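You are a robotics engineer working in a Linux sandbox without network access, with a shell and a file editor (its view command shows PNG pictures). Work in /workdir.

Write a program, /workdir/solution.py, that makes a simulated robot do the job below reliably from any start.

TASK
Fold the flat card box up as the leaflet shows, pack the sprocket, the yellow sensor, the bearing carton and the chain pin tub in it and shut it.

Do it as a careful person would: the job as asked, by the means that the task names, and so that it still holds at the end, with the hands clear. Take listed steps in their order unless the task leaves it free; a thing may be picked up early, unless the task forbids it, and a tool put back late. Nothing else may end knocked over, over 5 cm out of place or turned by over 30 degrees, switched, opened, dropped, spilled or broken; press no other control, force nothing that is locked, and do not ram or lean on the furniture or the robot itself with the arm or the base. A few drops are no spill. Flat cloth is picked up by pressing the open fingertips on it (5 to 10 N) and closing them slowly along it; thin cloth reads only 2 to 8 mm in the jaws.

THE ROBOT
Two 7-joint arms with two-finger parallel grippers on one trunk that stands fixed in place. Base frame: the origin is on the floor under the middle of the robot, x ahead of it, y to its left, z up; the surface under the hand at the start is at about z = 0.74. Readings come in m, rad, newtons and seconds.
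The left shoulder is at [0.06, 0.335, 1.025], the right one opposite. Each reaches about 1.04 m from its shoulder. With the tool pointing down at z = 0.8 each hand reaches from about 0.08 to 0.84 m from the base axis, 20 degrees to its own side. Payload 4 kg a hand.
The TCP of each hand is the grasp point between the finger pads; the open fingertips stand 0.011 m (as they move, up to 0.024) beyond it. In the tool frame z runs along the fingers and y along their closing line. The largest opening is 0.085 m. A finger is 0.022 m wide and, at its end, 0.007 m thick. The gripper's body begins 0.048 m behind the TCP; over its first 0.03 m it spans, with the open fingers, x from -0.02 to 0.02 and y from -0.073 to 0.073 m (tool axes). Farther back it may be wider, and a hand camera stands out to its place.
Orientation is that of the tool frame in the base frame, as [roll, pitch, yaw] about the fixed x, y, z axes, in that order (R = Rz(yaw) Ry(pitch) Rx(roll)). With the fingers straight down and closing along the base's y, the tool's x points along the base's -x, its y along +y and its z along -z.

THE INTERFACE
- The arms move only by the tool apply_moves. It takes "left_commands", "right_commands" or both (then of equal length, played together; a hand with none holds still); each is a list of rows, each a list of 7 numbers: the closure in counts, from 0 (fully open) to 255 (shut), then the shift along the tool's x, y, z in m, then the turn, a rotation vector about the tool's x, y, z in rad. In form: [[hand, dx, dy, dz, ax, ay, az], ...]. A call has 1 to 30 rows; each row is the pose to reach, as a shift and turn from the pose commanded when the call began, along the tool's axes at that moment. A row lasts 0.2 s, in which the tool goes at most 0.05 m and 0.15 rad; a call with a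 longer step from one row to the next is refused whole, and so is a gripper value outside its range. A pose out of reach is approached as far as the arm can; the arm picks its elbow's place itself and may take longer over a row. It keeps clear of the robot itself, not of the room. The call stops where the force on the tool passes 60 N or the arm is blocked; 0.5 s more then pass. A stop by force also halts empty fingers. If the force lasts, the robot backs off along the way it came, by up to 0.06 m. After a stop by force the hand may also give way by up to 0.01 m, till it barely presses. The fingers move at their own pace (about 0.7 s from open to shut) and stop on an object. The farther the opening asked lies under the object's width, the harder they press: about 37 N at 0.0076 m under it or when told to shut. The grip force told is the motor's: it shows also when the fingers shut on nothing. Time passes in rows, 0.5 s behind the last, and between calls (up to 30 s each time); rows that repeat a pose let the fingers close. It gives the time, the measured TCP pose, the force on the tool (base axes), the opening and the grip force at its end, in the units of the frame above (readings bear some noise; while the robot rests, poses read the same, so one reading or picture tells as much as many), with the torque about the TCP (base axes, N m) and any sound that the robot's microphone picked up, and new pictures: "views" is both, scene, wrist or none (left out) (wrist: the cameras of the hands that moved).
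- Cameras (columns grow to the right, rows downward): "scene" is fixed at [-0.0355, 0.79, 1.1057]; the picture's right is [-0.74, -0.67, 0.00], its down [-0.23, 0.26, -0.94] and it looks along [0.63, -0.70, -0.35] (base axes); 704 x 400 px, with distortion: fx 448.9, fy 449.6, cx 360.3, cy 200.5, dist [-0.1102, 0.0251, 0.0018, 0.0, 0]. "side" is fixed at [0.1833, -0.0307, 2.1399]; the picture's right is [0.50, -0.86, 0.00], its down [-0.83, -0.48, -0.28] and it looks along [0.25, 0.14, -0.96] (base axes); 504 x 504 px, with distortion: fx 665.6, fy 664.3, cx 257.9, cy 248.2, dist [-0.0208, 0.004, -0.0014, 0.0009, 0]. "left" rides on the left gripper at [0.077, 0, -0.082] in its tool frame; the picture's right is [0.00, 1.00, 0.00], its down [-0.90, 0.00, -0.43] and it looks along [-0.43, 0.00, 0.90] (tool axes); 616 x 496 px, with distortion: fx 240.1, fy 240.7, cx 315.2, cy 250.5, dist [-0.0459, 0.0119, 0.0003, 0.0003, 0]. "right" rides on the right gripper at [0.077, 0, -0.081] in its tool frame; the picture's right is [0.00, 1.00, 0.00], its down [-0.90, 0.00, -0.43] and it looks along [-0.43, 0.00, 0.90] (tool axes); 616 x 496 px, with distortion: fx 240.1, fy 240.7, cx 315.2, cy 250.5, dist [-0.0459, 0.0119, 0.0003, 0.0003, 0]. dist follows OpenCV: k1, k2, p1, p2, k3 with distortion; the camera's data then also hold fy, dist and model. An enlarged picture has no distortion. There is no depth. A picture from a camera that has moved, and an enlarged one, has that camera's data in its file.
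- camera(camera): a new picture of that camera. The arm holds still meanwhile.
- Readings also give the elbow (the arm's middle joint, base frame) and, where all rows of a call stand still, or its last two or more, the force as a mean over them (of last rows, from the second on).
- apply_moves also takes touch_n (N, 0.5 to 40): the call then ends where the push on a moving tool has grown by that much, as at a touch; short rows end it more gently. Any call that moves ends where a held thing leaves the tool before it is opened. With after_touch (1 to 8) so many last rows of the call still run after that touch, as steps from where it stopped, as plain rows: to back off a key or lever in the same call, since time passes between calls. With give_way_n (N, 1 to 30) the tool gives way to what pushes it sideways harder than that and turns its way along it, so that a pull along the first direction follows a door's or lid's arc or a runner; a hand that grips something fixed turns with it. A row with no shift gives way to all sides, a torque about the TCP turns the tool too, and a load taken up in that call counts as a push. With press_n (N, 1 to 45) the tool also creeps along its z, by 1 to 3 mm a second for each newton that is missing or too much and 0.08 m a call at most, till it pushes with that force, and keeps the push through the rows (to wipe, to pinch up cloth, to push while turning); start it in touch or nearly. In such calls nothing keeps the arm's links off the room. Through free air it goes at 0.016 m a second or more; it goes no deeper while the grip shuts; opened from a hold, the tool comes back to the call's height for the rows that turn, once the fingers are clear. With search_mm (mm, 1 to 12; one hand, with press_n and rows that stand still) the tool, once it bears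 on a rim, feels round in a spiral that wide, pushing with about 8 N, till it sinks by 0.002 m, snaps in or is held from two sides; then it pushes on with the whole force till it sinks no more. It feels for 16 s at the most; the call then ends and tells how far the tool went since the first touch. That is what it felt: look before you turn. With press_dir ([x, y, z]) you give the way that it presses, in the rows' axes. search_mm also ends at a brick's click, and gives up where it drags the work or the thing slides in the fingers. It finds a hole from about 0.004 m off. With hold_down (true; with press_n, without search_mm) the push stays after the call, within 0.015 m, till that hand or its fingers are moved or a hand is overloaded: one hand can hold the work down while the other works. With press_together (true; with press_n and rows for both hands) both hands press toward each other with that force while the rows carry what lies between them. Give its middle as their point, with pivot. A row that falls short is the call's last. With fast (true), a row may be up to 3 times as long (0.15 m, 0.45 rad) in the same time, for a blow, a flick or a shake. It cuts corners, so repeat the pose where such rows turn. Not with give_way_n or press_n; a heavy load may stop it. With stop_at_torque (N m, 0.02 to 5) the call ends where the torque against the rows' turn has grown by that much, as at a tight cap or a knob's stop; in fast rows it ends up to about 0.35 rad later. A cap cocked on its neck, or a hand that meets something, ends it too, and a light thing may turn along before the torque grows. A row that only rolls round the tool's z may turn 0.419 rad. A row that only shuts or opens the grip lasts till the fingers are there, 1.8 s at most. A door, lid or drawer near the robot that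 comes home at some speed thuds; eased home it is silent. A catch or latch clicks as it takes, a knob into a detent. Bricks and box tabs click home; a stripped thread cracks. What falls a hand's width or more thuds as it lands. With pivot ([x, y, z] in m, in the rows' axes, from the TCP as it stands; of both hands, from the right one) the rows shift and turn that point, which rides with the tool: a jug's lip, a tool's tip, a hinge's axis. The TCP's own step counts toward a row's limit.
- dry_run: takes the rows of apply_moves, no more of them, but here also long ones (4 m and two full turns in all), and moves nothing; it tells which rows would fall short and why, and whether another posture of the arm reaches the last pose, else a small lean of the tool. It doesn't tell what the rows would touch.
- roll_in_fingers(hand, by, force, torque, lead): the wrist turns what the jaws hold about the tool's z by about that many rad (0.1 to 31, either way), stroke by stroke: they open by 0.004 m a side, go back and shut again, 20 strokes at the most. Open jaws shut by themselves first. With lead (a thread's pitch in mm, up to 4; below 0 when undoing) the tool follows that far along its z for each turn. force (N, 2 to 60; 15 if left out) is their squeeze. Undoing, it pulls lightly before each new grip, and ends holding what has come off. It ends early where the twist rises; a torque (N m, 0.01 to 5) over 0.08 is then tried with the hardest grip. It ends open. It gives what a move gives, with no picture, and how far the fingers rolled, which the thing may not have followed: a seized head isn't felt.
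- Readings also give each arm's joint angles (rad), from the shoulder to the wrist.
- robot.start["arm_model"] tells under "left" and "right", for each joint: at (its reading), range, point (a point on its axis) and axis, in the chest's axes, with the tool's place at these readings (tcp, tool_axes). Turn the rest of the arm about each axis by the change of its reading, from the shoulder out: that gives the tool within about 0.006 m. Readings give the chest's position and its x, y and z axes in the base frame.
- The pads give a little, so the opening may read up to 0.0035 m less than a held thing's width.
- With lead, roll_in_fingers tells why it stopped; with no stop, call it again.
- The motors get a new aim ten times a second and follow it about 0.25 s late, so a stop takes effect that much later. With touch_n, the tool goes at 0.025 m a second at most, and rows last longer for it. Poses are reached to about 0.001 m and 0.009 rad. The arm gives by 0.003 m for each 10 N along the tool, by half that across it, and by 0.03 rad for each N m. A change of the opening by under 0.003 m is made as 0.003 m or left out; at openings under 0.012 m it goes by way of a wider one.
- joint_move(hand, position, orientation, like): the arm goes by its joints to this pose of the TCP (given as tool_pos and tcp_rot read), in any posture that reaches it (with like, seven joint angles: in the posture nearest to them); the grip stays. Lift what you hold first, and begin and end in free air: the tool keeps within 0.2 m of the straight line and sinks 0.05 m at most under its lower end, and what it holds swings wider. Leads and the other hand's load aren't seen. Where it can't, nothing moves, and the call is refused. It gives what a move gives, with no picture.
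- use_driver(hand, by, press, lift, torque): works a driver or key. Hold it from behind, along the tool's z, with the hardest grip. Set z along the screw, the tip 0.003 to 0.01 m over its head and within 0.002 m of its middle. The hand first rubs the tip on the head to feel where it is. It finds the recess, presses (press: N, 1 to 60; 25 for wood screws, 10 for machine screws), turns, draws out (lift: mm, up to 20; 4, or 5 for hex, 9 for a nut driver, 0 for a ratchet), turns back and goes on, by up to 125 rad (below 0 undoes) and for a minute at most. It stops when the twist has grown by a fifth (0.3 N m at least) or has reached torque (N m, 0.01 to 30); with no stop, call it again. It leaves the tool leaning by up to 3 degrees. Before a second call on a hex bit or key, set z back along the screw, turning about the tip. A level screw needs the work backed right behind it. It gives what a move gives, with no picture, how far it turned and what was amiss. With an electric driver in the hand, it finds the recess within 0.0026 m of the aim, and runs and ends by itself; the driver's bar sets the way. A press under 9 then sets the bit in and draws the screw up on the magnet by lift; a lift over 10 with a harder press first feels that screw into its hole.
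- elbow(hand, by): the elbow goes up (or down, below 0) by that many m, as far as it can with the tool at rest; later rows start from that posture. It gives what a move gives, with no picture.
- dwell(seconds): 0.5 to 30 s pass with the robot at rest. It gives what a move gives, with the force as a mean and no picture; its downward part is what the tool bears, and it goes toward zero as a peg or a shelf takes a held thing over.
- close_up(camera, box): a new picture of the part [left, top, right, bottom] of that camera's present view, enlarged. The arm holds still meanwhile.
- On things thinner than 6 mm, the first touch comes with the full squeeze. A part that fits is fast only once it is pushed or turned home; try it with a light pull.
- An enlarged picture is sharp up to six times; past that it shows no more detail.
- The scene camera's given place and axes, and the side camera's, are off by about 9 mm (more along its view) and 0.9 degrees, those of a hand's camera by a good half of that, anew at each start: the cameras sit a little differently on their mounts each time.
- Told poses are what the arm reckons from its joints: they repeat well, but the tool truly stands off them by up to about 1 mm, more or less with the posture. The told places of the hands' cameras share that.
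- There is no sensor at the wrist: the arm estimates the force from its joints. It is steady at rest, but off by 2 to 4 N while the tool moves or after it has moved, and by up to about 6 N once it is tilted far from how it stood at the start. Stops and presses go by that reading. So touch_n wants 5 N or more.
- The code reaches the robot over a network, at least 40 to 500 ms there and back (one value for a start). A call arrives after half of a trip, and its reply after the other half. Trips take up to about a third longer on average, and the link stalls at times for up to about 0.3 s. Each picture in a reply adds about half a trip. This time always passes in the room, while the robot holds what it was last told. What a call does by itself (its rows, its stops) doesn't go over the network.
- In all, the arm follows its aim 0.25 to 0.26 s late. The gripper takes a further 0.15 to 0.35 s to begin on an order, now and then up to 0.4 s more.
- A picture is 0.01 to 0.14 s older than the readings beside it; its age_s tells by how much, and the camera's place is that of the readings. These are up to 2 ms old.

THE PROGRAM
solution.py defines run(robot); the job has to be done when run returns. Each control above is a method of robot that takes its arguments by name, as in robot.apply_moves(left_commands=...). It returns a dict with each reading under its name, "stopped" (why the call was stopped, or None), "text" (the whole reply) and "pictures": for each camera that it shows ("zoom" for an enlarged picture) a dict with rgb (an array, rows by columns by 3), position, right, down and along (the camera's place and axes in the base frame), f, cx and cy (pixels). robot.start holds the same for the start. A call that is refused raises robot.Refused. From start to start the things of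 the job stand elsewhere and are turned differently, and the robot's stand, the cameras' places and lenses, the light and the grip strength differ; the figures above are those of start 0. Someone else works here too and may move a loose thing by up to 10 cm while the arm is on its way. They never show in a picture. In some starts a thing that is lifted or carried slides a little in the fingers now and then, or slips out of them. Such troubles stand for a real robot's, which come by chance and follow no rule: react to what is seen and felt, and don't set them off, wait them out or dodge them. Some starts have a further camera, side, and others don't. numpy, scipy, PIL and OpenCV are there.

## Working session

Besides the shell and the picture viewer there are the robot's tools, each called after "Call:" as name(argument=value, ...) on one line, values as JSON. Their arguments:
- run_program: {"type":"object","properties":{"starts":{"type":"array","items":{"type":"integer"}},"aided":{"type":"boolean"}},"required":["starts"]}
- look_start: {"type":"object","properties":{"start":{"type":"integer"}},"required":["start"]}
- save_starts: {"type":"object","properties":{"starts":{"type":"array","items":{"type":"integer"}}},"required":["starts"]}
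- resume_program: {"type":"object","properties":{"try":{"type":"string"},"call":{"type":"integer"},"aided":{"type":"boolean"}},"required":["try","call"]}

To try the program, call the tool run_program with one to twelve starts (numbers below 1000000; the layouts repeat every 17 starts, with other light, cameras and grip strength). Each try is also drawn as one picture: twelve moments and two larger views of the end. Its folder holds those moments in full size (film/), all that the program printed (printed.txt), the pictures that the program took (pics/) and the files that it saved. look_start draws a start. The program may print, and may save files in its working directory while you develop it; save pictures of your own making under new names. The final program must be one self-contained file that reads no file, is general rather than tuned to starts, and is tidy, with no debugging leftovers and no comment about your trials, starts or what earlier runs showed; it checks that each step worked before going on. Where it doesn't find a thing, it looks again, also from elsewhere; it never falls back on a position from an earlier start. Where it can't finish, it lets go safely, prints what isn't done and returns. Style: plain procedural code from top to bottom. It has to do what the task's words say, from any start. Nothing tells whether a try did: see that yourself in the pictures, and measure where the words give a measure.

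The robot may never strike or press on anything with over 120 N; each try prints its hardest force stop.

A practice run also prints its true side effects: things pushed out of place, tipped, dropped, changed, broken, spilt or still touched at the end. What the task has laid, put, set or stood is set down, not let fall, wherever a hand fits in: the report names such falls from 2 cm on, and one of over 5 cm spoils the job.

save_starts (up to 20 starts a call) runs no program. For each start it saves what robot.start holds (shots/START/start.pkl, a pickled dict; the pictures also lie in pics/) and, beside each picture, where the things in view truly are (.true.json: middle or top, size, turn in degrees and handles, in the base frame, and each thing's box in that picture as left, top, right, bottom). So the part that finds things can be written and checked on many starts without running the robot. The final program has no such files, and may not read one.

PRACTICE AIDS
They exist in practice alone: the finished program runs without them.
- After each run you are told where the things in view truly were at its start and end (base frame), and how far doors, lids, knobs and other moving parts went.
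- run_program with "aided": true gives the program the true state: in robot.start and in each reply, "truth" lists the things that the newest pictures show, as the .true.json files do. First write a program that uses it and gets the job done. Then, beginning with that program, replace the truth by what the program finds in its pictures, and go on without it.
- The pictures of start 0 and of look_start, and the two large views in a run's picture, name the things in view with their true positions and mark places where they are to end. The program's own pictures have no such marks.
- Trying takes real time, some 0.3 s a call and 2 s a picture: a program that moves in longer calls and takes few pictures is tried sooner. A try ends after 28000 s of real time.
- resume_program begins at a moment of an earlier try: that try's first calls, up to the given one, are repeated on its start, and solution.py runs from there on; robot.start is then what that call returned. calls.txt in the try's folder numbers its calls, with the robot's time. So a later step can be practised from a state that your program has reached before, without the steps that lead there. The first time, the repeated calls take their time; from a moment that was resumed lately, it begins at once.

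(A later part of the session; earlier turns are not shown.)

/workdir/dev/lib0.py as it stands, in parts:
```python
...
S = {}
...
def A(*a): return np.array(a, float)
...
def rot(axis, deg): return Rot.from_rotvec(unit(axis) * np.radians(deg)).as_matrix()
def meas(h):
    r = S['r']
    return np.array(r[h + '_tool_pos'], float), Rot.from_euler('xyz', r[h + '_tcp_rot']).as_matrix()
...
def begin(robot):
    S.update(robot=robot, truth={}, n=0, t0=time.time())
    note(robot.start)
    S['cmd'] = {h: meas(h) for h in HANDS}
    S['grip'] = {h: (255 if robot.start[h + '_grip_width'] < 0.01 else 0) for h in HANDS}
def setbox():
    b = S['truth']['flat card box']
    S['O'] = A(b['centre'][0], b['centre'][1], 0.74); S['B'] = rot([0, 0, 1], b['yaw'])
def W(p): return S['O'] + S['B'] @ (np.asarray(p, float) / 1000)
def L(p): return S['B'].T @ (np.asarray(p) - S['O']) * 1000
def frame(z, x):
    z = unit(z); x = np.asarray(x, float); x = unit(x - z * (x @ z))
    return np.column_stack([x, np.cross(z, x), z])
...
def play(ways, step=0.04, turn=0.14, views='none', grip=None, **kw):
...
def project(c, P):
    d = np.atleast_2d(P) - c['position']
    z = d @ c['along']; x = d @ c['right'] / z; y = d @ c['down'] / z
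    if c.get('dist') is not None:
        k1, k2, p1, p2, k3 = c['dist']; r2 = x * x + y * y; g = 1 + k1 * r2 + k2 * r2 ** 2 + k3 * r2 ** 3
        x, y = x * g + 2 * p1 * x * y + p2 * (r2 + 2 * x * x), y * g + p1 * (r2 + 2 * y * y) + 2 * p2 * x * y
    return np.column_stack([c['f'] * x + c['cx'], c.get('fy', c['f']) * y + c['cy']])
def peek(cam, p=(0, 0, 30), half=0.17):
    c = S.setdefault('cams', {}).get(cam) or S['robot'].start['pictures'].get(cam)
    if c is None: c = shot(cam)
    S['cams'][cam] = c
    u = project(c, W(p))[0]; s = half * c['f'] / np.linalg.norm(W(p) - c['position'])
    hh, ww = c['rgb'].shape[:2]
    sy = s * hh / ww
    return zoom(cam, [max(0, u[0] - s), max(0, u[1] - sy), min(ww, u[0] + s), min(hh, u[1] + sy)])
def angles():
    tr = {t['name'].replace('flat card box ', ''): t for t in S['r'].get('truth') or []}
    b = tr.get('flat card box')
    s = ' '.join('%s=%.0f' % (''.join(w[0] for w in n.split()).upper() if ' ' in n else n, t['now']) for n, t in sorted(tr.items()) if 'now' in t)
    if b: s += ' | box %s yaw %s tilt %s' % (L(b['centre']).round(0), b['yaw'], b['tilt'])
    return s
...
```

Call:
run_program(starts=[13], aided=true)

```text
start 13: the program ran to its end; ended at 15 s after 20 calls; force stops 0; side effects: none; picture: runs/003_start13/film.png
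truly, at the start (base frame, m): flat card box middle [0.461, 0.235, 0.741], turned -4.0 degrees; sprocket middle [0.399, -0.169, 0.752], turned -112.0 degrees; flat card box inside top [0.461, 0.237, 0.743], turned -4.0 degrees; yellow sensor middle [0.651, -0.044, 0.75], turned -26.0 degrees; bearing carton middle [0.624, -0.244, 0.75], turned 24.0 degrees; chain pin tub middle [0.623, -0.128, 0.753], turned -158.0 degrees; flat card box right side middle [0.576, 0.228, 0.741], turned to 0.0 degrees (shut 90.0, open 0.0); flat card box back wall middle [0.468, 0.351, 0.741], turned to -0.0 degrees (shut 90.0, open 0.0); flat card box front wall middle [0.453, 0.12, 0.741], turned to -0.0 degrees (shut 90.0, open 0.0); flat card box right back ear middle [0.583, 0.343, 0.741], turned to 0.0 degrees (shut 90.0, open 0.0); flat card box left side middle [0.345, 0.243, 0.741], turned to 0.0 degrees (shut 90.0, open 0.0); flat card box wall top middle [0.451, 0.092, 0.741], turned to -0.0 degrees (shut 90.0, open 0.0); flat card box right front ear middle [0.568, 0.111, 0.741], turned to -0.0 degrees (shut 90.0, open 0.0); flat card box left back ear middle [0.353, 0.358, 0.741], turned to 0.0 degrees (shut 90.0, open 0.0); flat card box inner wall middle [0.45, 0.066, 0.741], turned to 0.0 degrees (shut 90.0, open 0.0); flat card box left front ear middle [0.338, 0.125, 0.741], turned to -0.0 degrees (shut 90.0, open 0.0)
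truly, at the end (base frame, m): flat card box middle [0.461, 0.235, 0.741], turned -4.0 degrees; sprocket middle [0.399, -0.169, 0.752], turned -112.0 degrees; flat card box inside top [0.461, 0.237, 0.743], turned -4.0 degrees; yellow sensor middle [0.651, -0.044, 0.75], turned -26.0 degrees; bearing carton middle [0.624, -0.244, 0.75], turned 24.0 degrees; chain pin tub middle [0.623, -0.128, 0.753], turned -158.0 degrees; flat card box left side middle [0.345, 0.243, 0.742], turned to 0.0 degrees (shut 90.0, open 0.0); flat card box front wall middle [0.453, 0.12, 0.741], turned to -0.0 degrees (shut 90.0, open 0.0); flat card box back wall middle [0.468, 0.351, 0.742], turned to 0.0 degrees (shut 90.0, open 0.0); flat card box right side middle [0.576, 0.228, 0.742], turned to 0.0 degrees (shut 90.0, open 0.0); flat card box wall top middle [0.451, 0.092, 0.741], turned to -0.0 degrees (shut 90.0, open 0.0); flat card box left back ear middle [0.353, 0.358, 0.742], turned to 0.0 degrees (shut 90.0, open 0.0); flat card box right back ear middle [0.583, 0.343, 0.742], turned to 0.0 degrees (shut 90.0, open 0.0); flat card box left front ear middle [0.338, 0.125, 0.742], turned to -0.0 degrees (shut 90.0, open 0.0); flat card box right front ear middle [0.568, 0.111, 0.742], turned to -0.0 degrees (shut 90.0, open 0.0); flat card box inner wall middle [0.45, 0.066, 0.741], turned to -0.0 degrees (shut 90.0, open 0.0)
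truly, parts that move: flat card box right side turns from 90 (shut) to 0 (open) degrees: 0 at the start, 0 to 0 on the way, 0 at the end; flat card box back wall turns from 90 (shut) to 0 (open) degrees: -0 at the start, -0 to -0 on the way, 0 at the end; flat card box front wall turns from 90 (shut) to 0 (open) degrees: -0 at the start, -0 to -0 on the way, -0 at the end; flat card box right back ear turns from 90 (shut) to 0 (open) degrees: 0 at the start, 0 to 0 on the way, 0 at the end; flat card box left side turns from 90 (shut) to 0 (open) degrees: 0 at the start, 0 to 0 on the way, 0 at the end; flat card box wall top turns from 90 (shut) to 0 (open) degrees: -0 at the start, -0 to -0 on the way, -0 at the end; flat card box right front ear turns from 90 (shut) to 0 (open) degrees: -0 at the start, -0 to -0 on the way, -0 at the end; flat card box left back ear turns from 90 (shut) to 0 (open) degrees: 0 at the start, 0 to 0 on the way, 0 at the end
s [ 30.2 -90.3 169.6] cmd [ 30. -90. 170.] F [ 2.7  1.5 -0.9] w 0.0851
clock: 1.6
left_tool_pos: [0.4848, 0.1428, 0.9096]
left_tcp_rot: [3.138, -0.447, 3.07]
left_force: [2.8, 1.3, -0.9]
left_torque: [-0.28, 0.57, 0.18]
left_grip_width: 0.0851
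left_grip_force: 0.1
left_joint angles: [0.056, 0.895, -0.62, 1.162, 0.264, 1.611, 2.594]
left_elbow: [0.3858, 0.3179, 1.2909]
right_tool_pos: [0.5483, -0.2533, 0.9784]
right_tcp_rot: [3.142, 0.002, -3.141]
right_force: [1.0, -0.5, 0.8]
right_torque: [-0.01, 0.16, 0.06]
right_grip_width: 0.0851
right_grip_force: 0.1
right_joint angles: [-0.391, 0.693, -1.002, 1.407, 0.585, 1.354, 2.513]
right_elbow: [0.3021, -0.439, 1.352]
left joints allow a turn about the tool's z of: [1.047, -6.283]
chest position: [0.0, -0.0, 1.0248]
chest axes: [[1.0, 0.0, -0.0001], [0.0, 1.0, 0.0], [0.0001, 0.0, 1.0]]
#6  left t=3.6 pos [ 30.2  60.  170.3] cmd [ 30.  60. 170.] F [ 2.6 -0.7 -1.9] w 0.0851

#11  left t=6.5 pos [ 30.7 229.3 170.9] cmd [ 30. 230. 170.] F [ 1.9 -0.6  0. ] w 0.0851

11.209866523742676
#16  left t=9.8 pos [-0.7  0.3 99. ] cmd [  0.  -0. 100.] F [ 2.2 -0.1  0.3] w 0.0000
#17  left t=11.0 pos [-0.   0.7 39.7] cmd [ 0.  0. 40.] F [ 1.   0.8 -0.7] w 0.0000
  STOPPED stopped in row 9 (left hand): the force on the tool changed by as much as was asked; the commanded pose now lies on the row's line, as far along as the tool got
#18  left t=13.4 pos [ 0.3  0.  27. ] cmd [ 0.3  0.  27. ] F [1.1 2.3 0.5] w 0.0000
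clock: 13.4
left_tool_pos: [0.4613, 0.235, 0.767]
left_tcp_rot: [-3.14, -0.002, 3.07]
left_force: [1.3, 2.2, 0.5]
left_torque: [-0.37, 0.24, 0.32]
left_grip_width: 0.0
left_grip_force: 24.3
left_joint angles: [-0.202, 0.794, -0.641, 1.953, 0.766, 0.658, 2.281]
left_elbow: [0.3502, 0.3961, 1.3218]
right_tool_pos: [0.5482, -0.2534, 0.9784]
right_tcp_rot: [3.142, 0.002, -3.141]
right_force: [0.2, -0.3, 0.7]
right_torque: [-0.04, 0.13, 0.06]
right_grip_width: 0.0851
right_grip_force: 0.1
right_joint angles: [-0.391, 0.695, -1.002, 1.407, 0.585, 1.354, 2.513]
right_elbow: [0.3021, -0.439, 1.352]
left joints allow a turn about the tool's z of: [1.222, -6.283]
chest position: [-0.0001, -0.0, 1.0248]
chest axes: [[1.0, 0.0, 0.0], [0.0, 1.0, 0.0], [0.0, 0.0, 1.0]]
stopped in row 9 (left hand): the force on the tool changed by as much as was asked; the commanded pose now lies on the row's line, as far along as the tool got
#20  left t=14.5 pos [ -1.3   0.2 100.6] cmd [  0.   0. 100.] F [ 2.   0.4 -1.1] w 0.0000
16.40416646003723
```

```bash
cd /workdir; d=$(ls -d runs/* | tail -1); echo $d; cat $d/printed.txt; ls $d/pics | grep png
```

```text
runs/003_start13
#1  left t=1.6 pos [ 30.2 -90.3 169.6] cmd [ 30. -90. 170.] F [ 2.7  1.5 -0.9] w 0.0851
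clock: 1.6
left_tool_pos: [0.4848, 0.1428, 0.9096]
left_tcp_rot: [3.138, -0.447, 3.07]
left_force: [2.8, 1.3, -0.9]
left_torque: [-0.28, 0.57, 0.18]
left_grip_width: 0.0851
left_grip_force: 0.1
left_joint angles: [0.056, 0.895, -0.62, 1.162, 0.264, 1.611, 2.594]
left_elbow: [0.3858, 0.3179, 1.2909]
right_tool_pos: [0.5483, -0.2533, 0.9784]
right_tcp_rot: [3.142, 0.002, -3.141]
right_force: [1.0, -0.5, 0.8]
right_torque: [-0.01, 0.16, 0.06]
right_grip_width: 0.0851
right_grip_force: 0.1
right_joint angles: [-0.391, 0.693, -1.002, 1.407, 0.585, 1.354, 2.513]
right_elbow: [0.3021, -0.439, 1.352]
left joints allow a turn about the tool's z of: [1.047, -6.283]
chest position: [0.0, -0.0, 1.0248]
chest axes: [[1.0, 0.0, -0.0001], [0.0, 1.0, 0.0], [0.0001, 0.0, 1.0]]
#6  left t=3.6 pos [ 30.2  60.  170.3] cmd [ 30.  60. 170.] F [ 2.6 -0.7 -1.9] w 0.0851

#11  left t=6.5 pos [ 30.7 229.3 170.9] cmd [ 30. 230. 170.] F [ 1.9 -0.6  0. ] w 0.0851

11.209866523742676
#16  left t=9.8 pos [-0.7  0.3 99. ] cmd [  0.  -0. 100.] F [ 2.2 -0.1  0.3] w 0.0000
#17  left t=11.0 pos [-0.   0.7 39.7] cmd [ 0.  0. 40.] F [ 1.   0.8 -0.7] w 0.0000
  STOPPED stopped in row 9 (left hand): the force on the tool changed by as much as was asked; the commanded pose now lies on the row's line, as far along as the tool got
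#18  left t=13.4 pos [ 0.3  0.  27. ] cmd [ 0.3  0.  27. ] F [1.1 2.3 0.5] w 0.0000
clock: 13.4
left_tool_pos: [0.4613, 0.235, 0.767]
left_tcp_rot: [-3.14, -0.002, 3.07]
left_force: [1.3, 2.2, 0.5]
left_torque: [-0.37, 0.24, 0.32]
left_grip_width: 0.0
left_grip_force: 24.3
left_joint angles: [-0.202, 0.794, -0.641, 1.953, 0.766, 0.658, 2.281]
left_elbow: [0.3502, 0.3961, 1.3218]
right_tool_pos: [0.5482, -0.2534, 0.9784]
right_tcp_rot: [3.142, 0.002, -3.141]
right_force: [0.2, -0.3, 0.7]
right_torque: [-0.04, 0.13, 0.06]
right_grip_width: 0.0851
right_grip_force: 0.1
right_joint angles: [-0.391, 0.695, -1.002, 1.407, 0.585, 1.354, 2.513]
right_elbow: [0.3021, -0.439, 1.352]
left joints allow a turn about the tool's z of: [1.222, -6.283]
chest position: [-0.0001, -0.0, 1.0248]
chest axes: [[1.0, 0.0, 0.0], [0.0, 1.0, 0.0], [0.0, 0.0, 1.0]]
stopped in row 9 (left hand): the force on the tool changed by as much as was asked; the commanded pose now lies on the row's line, as far along as the tool got
#20  left t=14.5 pos [ -1.3   0.2 100.6] cmd [  0.   0. 100.] F [ 2.   0.4 -1.1] w 0.0000
16.40416646003723
000_left.png
000_right.png
000_scene.png
000_side.png
001_left.png
002_zoom.png
003_zoom.png
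004_zoom.png
005_zoom.png
006_left.png
007_zoom.png
008_zoom.png
009_zoom.png
010_zoom.png
011_left.png
013_zoom.png
014_zoom.png
015_zoom.png
016_zoom.png
017_left.png
017_scene.png
020_zoom.png
```

View /workdir/runs/003_start13/film.png

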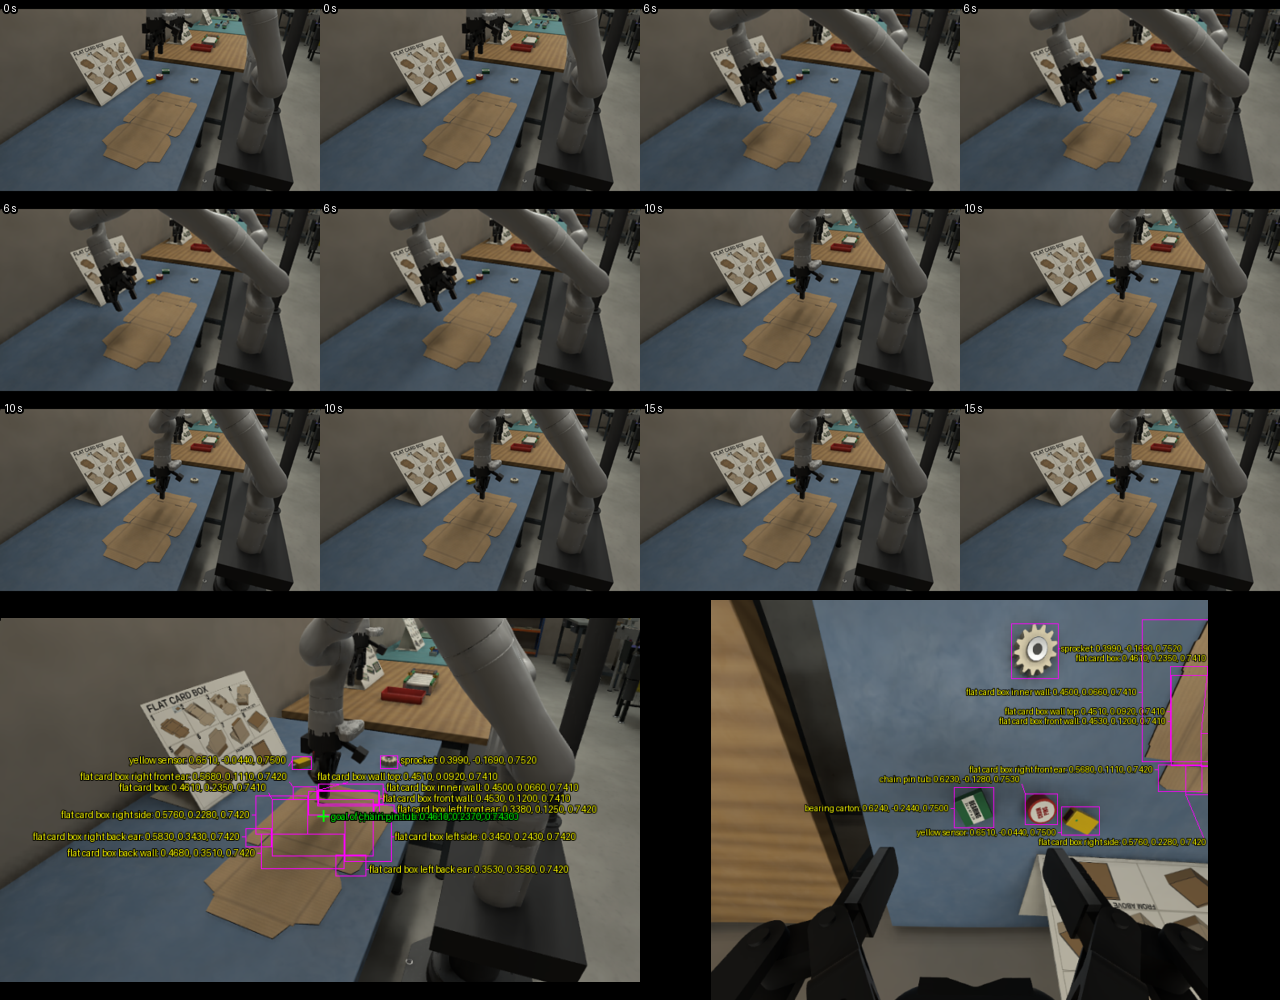

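```bash
cd /workdir; cat > dev/ortho.py <<'E'
import json,cv2,numpy as np,glob,sys
exec(open('/workdir/dev/lib0.py').read())
def load(p):
    c=json.load(open(p[:-4]+'.json'))
    for k in ('position','right','down','along'): c[k]=np.array(c[k])
    c['rgb']=cv2.imread(p)[:,:,::-1].copy()
    return c
def ortho(c,u0,u1,v0,v1,k,z=3):
    uu,vv=np.meshgrid(np.arange(u0,u1,1/k),np.arange(v1,v0,-1/k))
    P=S['O']+(np.stack([uu,vv,np.full_like(uu,z)],-1).reshape(-1,3)/1000)@S['B'].T
    q=project(c,P).reshape(*uu.shape,2).astype(np.float32)
    im=cv2.remap(c['rgb'],q[...,0],q[...,1],cv2.INTER_LINEAR)
    ok=(q[...,0]>0)&(q[...,1]>0)&(q[...,0]<c['rgb'].shape[1]-1)&(q[...,1]<c['rgb'].shape[0]-1)
    return im,ok
E
python3 - <<'E'
exec(open('/workdir/dev/ortho.py').read())
S['O']=A(0.461,0.235,0.74);S['B']=rot([0,0,1],-4)
d='/workdir/runs/003_start13/pics/'
k=4
for name,ids,v0,v1 in (('f',(2,3,4,5),-220,20),('m',(7,8,9,10),-30,210),('b',(13,14,15,16),130,370)):
    M=None
    for i in ids:
        im,ok=ortho(load(d+'%03d_zoom.png'%i),-160,160,v0,v1,k)
        if M is None: M=im
        M[ok]=im[ok]
    M=M[:,:,::-1].copy()
    for u in range(-160,160,20):
        cv2.line(M,((u+160)*k,0),((u+160)*k,8),(0,0,255)); cv2.putText(M,str(u),((u+160)*k,22),0,0.4,(0,0,255))
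    for v in range(v0,v1,20):
        cv2.line(M,(0,(v1-v)*k),(8,(v1-v)*k),(0,0,255)); cv2.putText(M,str(v),(10,(v1-v)*k),0,0.4,(0,0,255))
    cv2.imwrite(f'/workdir/tmp/o{name}.png',M)
E
```

```text
(no output)
```

View /workdir/tmp/of.png

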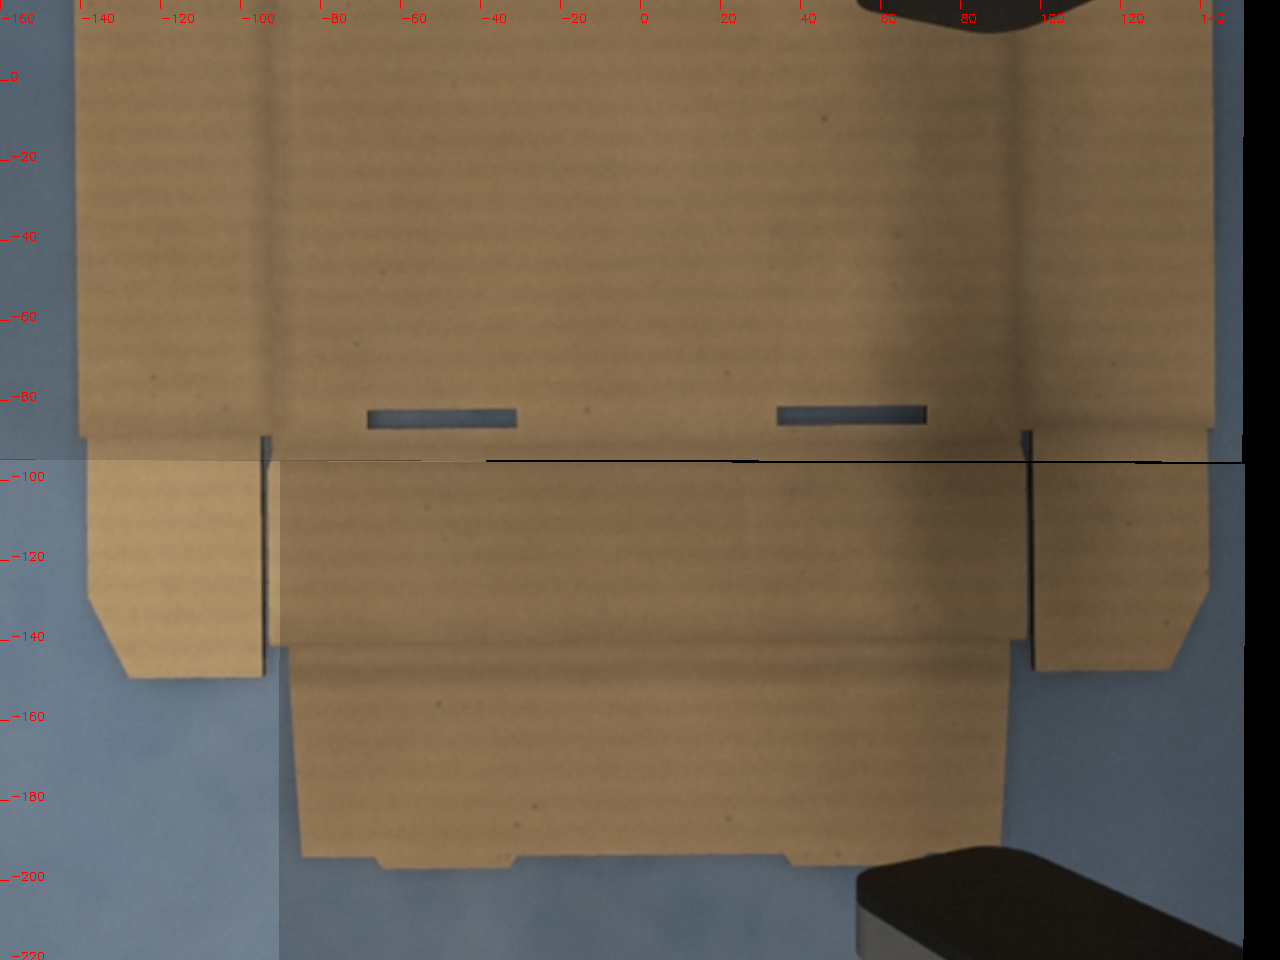

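View /workdir/tmp/om.png

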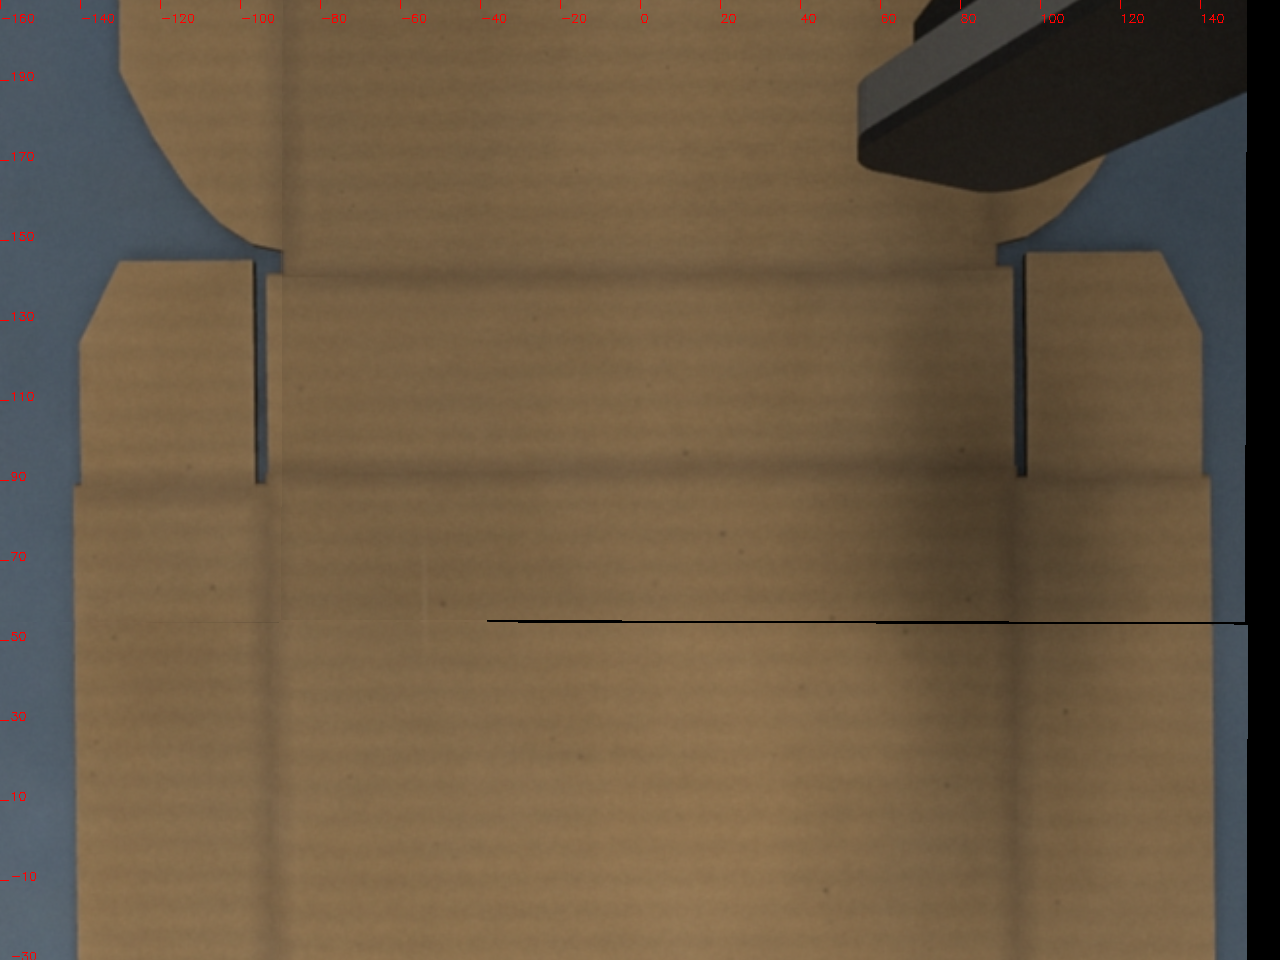

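View /workdir/tmp/ob.png

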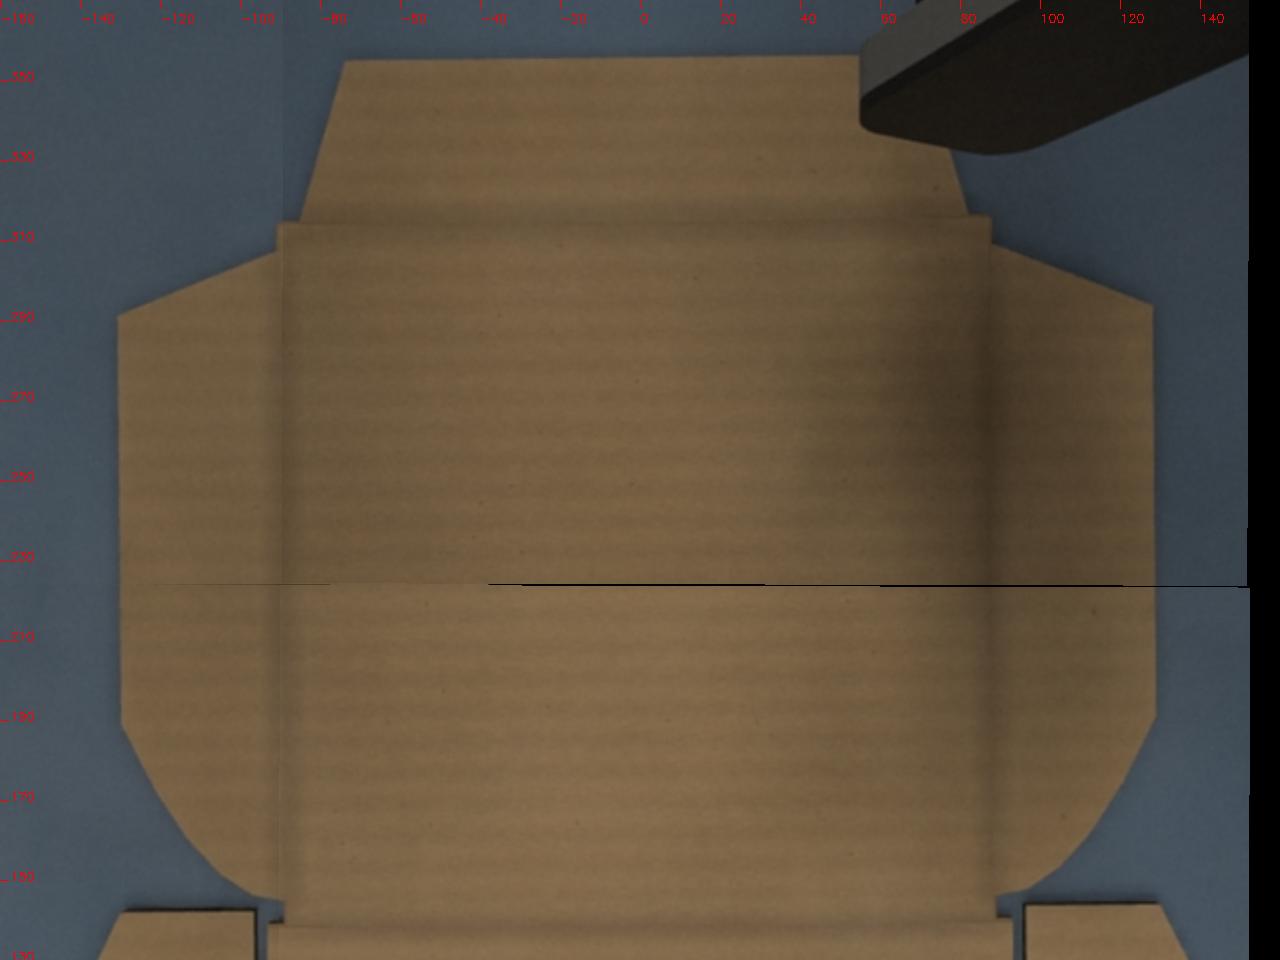

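```bash
cd /workdir; cat >> dev/lib0.py <<'E'
def tip(p, R):
    """TCP pose for a fingertip centre at p (box mm), R in box axes."""
    Rw = S['B'] @ R
    return W(p) - 0.024 * Rw[:, 2], Rw
def low(R): return 11 * abs(R[2, 0]) + 7 * abs(R[2, 1])
def tgo(h, pts, R=None, **kw):
    if R is None: R = S['B'].T @ S['cmd'][h][1]
    if np.ndim(pts[0]) == 0: pts = [pts]
    return play({h: [tip(p, R) for p in pts]}, **kw)
def tpos(h):
    p, R = meas(h); return L(p + 0.024 * R[:, 2])
def tcmd(h):
    p, R = S['cmd'][h]; return L(p + 0.024 * R[:, 2])
def ts(h, tag=''):
    r = S['r']
    print('#%d %s %s t=%.1f tip %s cmd %s F %s w %.4f %s' % (S['n'], tag, h, r['clock'], tpos(h).round(1), tcmd(h).round(1), (S['B'].T @ r[h + '_force']).round(1), r[h + '_grip_width'], angles()), [l for l in r['text'].split('\n') if 'sound' in l or 'heard' in l])
E
cat > dev/e2.py <<'E'
def run(robot):
    begin(robot); setbox()
    RH = frame([0, np.sin(0.6), -np.cos(0.6)], [-1, 0, 0])
    RW = frame([0,0,-1], [0, 1, 0]) if False else frame([0,0,-1], [-1, 0, 0])
    S['grip'] = {'left':255,'right':255}
    tgo('left', [-150, 30, 150], RW); ts('left')
    tgo('right', [[20, -50, 150],[20, -50, 25]], RH); ts('right')
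    tgo('right', [20, -50, 0], touch_n=6, step=0.002); ts('right')
    r = play({'right':[S['cmd']['right']]*5}, press_n=15, press_dir=list(RH.T @ [0,0,-1]), hold_down=True); ts('right'); print(r['text'])
    tgo('left', [-156, 30, 15]); ts('left')
    tgo('left', [-156, 30, -5], touch_n=6, step=0.002); ts('left')
    z0 = tpos('left')[2]
    tgo('left', [-156, 30, z0+0.8]); ts('left')
    tgo('left', [-140, 30, z0+0.8], touch_n=6, step=0.001, views='scene'); ts('left'); ts('right')
    u0 = tpos('left')[0]
    peek('scene')
    prev = 0
    for a in (5, 10, 20, 40, 60, 90):
        pts = [[u0 + 1 + 48 * (1 - np.cos(np.radians(b))), 30, z0 + 0.8 + min(48 * np.sin(np.radians(b)), 25)] for b in np.linspace(prev, a, 5)[1:]]
        tgo('left', pts, step=0.003, views='scene'); ts('left', str(a)); prev = a
        peek('scene')
    p = tcmd('left')
    for d in (0, 8, 16, 24, 32):
        tgo('left', p + [d, 0, 0], step=0.004, views='scene'); ts('left', 'in %d' % d)
        tgo('left', p + [-40, 0, 0], step=0.01, views='scene'); ts('left', 'out')
    robot.dwell(seconds=20); S['n'] += 1
    peek('scene'); ts('left'); ts('right')
E
./mk lib0 e2
```

```text
ok
```

Call:
run_program(starts=[13], aided=true)

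```text
start 13: the program crashed; ended at 76 s after 33 calls; force stops 0; side effects: spares box is still touched; picture: runs/004_start13/film.png
truly, at the start (base frame, m): flat card box middle [0.461, 0.235, 0.741], turned -4.0 degrees; sprocket middle [0.399, -0.169, 0.752], turned -112.0 degrees; flat card box inside top [0.461, 0.237, 0.743], turned -4.0 degrees; yellow sensor middle [0.651, -0.044, 0.75], turned -26.0 degrees; bearing carton middle [0.624, -0.244, 0.75], turned 24.0 degrees; chain pin tub middle [0.623, -0.128, 0.753], turned -158.0 degrees; flat card box right side middle [0.576, 0.228, 0.741], turned to 0.0 degrees (shut 90.0, open 0.0); flat card box back wall middle [0.468, 0.351, 0.741], turned to -0.0 degrees (shut 90.0, open 0.0); flat card box front wall middle [0.453, 0.12, 0.741], turned to -0.0 degrees (shut 90.0, open 0.0); flat card box right back ear middle [0.583, 0.343, 0.741], turned to 0.0 degrees (shut 90.0, open 0.0); flat card box left side middle [0.345, 0.243, 0.741], turned to 0.0 degrees (shut 90.0, open 0.0); flat card box wall top middle [0.451, 0.092, 0.741], turned to -0.0 degrees (shut 90.0, open 0.0); flat card box right front ear middle [0.568, 0.111, 0.741], turned to -0.0 degrees (shut 90.0, open 0.0); flat card box left back ear middle [0.353, 0.358, 0.741], turned to 0.0 degrees (shut 90.0, open 0.0); flat card box inner wall middle [0.45, 0.066, 0.741], turned to 0.0 degrees (shut 90.0, open 0.0); flat card box left front ear middle [0.338, 0.125, 0.741], turned to -0.0 degrees (shut 90.0, open 0.0)
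truly, at the end (base frame, m): flat card box middle [0.464, 0.237, 0.741], turned -4.0 degrees; sprocket middle [0.399, -0.169, 0.752], turned -112.0 degrees; flat card box inside top [0.464, 0.239, 0.743], turned -4.0 degrees; yellow sensor middle [0.651, -0.044, 0.75], turned -26.0 degrees; bearing carton middle [0.624, -0.244, 0.75], turned 24.0 degrees; chain pin tub middle [0.623, -0.128, 0.753], turned -158.0 degrees; flat card box front wall middle [0.456, 0.121, 0.741], turned to 0.0 degrees (shut 90.0, open 0.0); flat card box left side middle [0.349, 0.245, 0.742], turned to 0.5 degrees (shut 90.0, open 0.0); flat card box wall top middle [0.454, 0.094, 0.742], turned to -0.0 degrees (shut 90.0, open 0.0); flat card box left back ear middle [0.357, 0.36, 0.742], turned to 0.0 degrees (shut 90.0, open 0.0); flat card box inner wall middle [0.452, 0.067, 0.742], turned to -0.0 degrees (shut 90.0, open 0.0); flat card box right front ear middle [0.571, 0.112, 0.742], turned to 0.0 degrees (shut 90.0, open 0.0); flat card box right side middle [0.579, 0.229, 0.741], turned to 0.0 degrees (shut 90.0, open 0.0); flat card box left front ear middle [0.34, 0.128, 0.742], turned to 0.0 degrees (shut 90.0, open 0.0); flat card box back wall middle [0.472, 0.352, 0.741], turned to 0.0 degrees (shut 90.0, open 0.0); flat card box right back ear middle [0.587, 0.344, 0.742], turned to 0.0 degrees (shut 90.0, open 0.0)
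truly, parts that move: flat card box right side turns from 90 (shut) to 0 (open) degrees: 0 at the start, 0 to 0 on the way, 0 at the end; flat card box back wall turns from 90 (shut) to 0 (open) degrees: -0 at the start, -0 to -0 on the way, 0 at the end; flat card box front wall turns from 90 (shut) to 0 (open) degrees: -0 at the start, -0 to -0 on the way, 0 at the end; flat card box right back ear turns from 90 (shut) to 0 (open) degrees: 0 at the start, 0 to 0 on the way, 0 at the end; flat card box left side turns from 90 (shut) to 0 (open) degrees: 0 at the start, 0 to 0.6 on the way, 0.5 at the end; flat card box wall top turns from 90 (shut) to 0 (open) degrees: -0 at the start, -0 to -0 on the way, -0 at the end; flat card box right front ear turns from 90 (shut) to 0 (open) degrees: -0 at the start, -0 to -0 on the way, 0 at the end; flat card box left back ear turns from 90 (shut) to 0 (open) degrees: 0 at the start, 0 to 0 on the way, 0 at the end
 []
#23 out left t=32.4 tip [-139.2   29.7   25.6] cmd [-139.3   30.    25.7] F [2.6 0.4 0. ] w 0.0000 BW=0 FW=0 IW=-0 LBE=0 LFE=0 LS=1 RBE=0 RFE=0 RS=0 WT=-0 | box [3. 2. 1.] yaw -4.0 tilt 0 []
#24 in 8 left t=35.7 tip [-91.   29.9  26.1] cmd [-91.3  30.   25.7] F [ 2.8  1.9 -0.2] w 0.0000 BW=0 FW=0 IW=-0 LBE=0 LFE=0 LS=1 RBE=0 RFE=0 RS=0 WT=-0 | box [3. 2. 1.] yaw -4.0 tilt 0 []
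#25 out left t=37.4 tip [-139.7   28.9   25.9] cmd [-139.3   30.    25.7] F [ 1.7  0.9 -1.5] w 0.0000 BW=0 FW=0 IW=-0 LBE=0 LFE=0 LS=1 RBE=0 RFE=0 RS=0 WT=-0 | box [3. 2. 1.] yaw -4.0 tilt 0 []
#26 in 16 left t=40.8 tip [-83.4  30.   26.6] cmd [-83.3  30.   25.7] F [ 1.2 -0.3 -1.4] w 0.0000 BW=0 FW=0 IW=-0 LBE=0 LFE=0 LS=1 RBE=0 RFE=0 RS=0 WT=-0 | box [3. 2. 1.] yaw -4.0 tilt 0 []
#27 out left t=42.6 tip [-139.5   29.5   25.8] cmd [-139.3   30.    25.7] F [ 1.7  0.7 -0.8] w 0.0000 BW=0 FW=0 IW=-0 LBE=0 LFE=0 LS=1 RBE=0 RFE=0 RS=0 WT=-0 | box [3. 2. 1.] yaw -4.0 tilt 0 []
#28 in 24 left t=46.5 tip [-75.5  29.7  26.3] cmd [-75.3  30.   25.7] F [ 1.3  2.1 -3.1] w 0.0000 BW=0 FW=0 IW=-0 LBE=0 LFE=0 LS=1 RBE=0 RFE=0 RS=0 WT=-0 | box [3. 2. 1.] yaw -4.0 tilt 0 []
#29 out left t=48.5 tip [-139.6   29.5   25.7] cmd [-139.3   30.    25.7] F [2.2 1.2 1.5] w 0.0000 BW=0 FW=0 IW=-0 LBE=0 LFE=0 LS=1 RBE=0 RFE=0 RS=0 WT=-0 | box [3. 2. 1.] yaw -4.0 tilt 0 []
#30 in 32 left t=52.7 tip [-67.2  29.1  26.6] cmd [-67.3  30.   25.7] F [ 2.   0.7 -0.3] w 0.0000 BW=0 FW=0 IW=-0 LBE=0 LFE=0 LS=1 RBE=0 RFE=0 RS=0 WT=-0 | box [3. 2. 1.] yaw -4.0 tilt 0 []
#31 out left t=55.0 tip [-139.1   29.8   25.8] cmd [-139.3   30.    25.7] F [ 2.3  0.5 -1.9] w 0.0000 BW=0 FW=0 IW=-0 LBE=0 LFE=0 LS=1 RBE=0 RFE=0 RS=0 WT=-0 | box [3. 2. 1.] yaw -4.0 tilt 0 []
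Traceback (most recent call last):
  File "solution.py", line 135, in run
    peek('scene'); ts('left'); ts('right')
                   ~~^^^^^^^^
  File "solution.py", line 108, in ts
    print('#%d %s %s t=%.1f tip %s cmd %s F %s w %.4f %s' % (S['n'], tag, h, r['clock'], tpos(h).round(1), tcmd(h).round(1), (S['B'].T @ r[h + '_force']).round(1), r[h + '_grip_width'], angles()), [l for l in r['text'].split('\n') if 'sound' in l or 'heard' in l])
                                                                             ~^^^^^^^^^
KeyError: 'clock'
```

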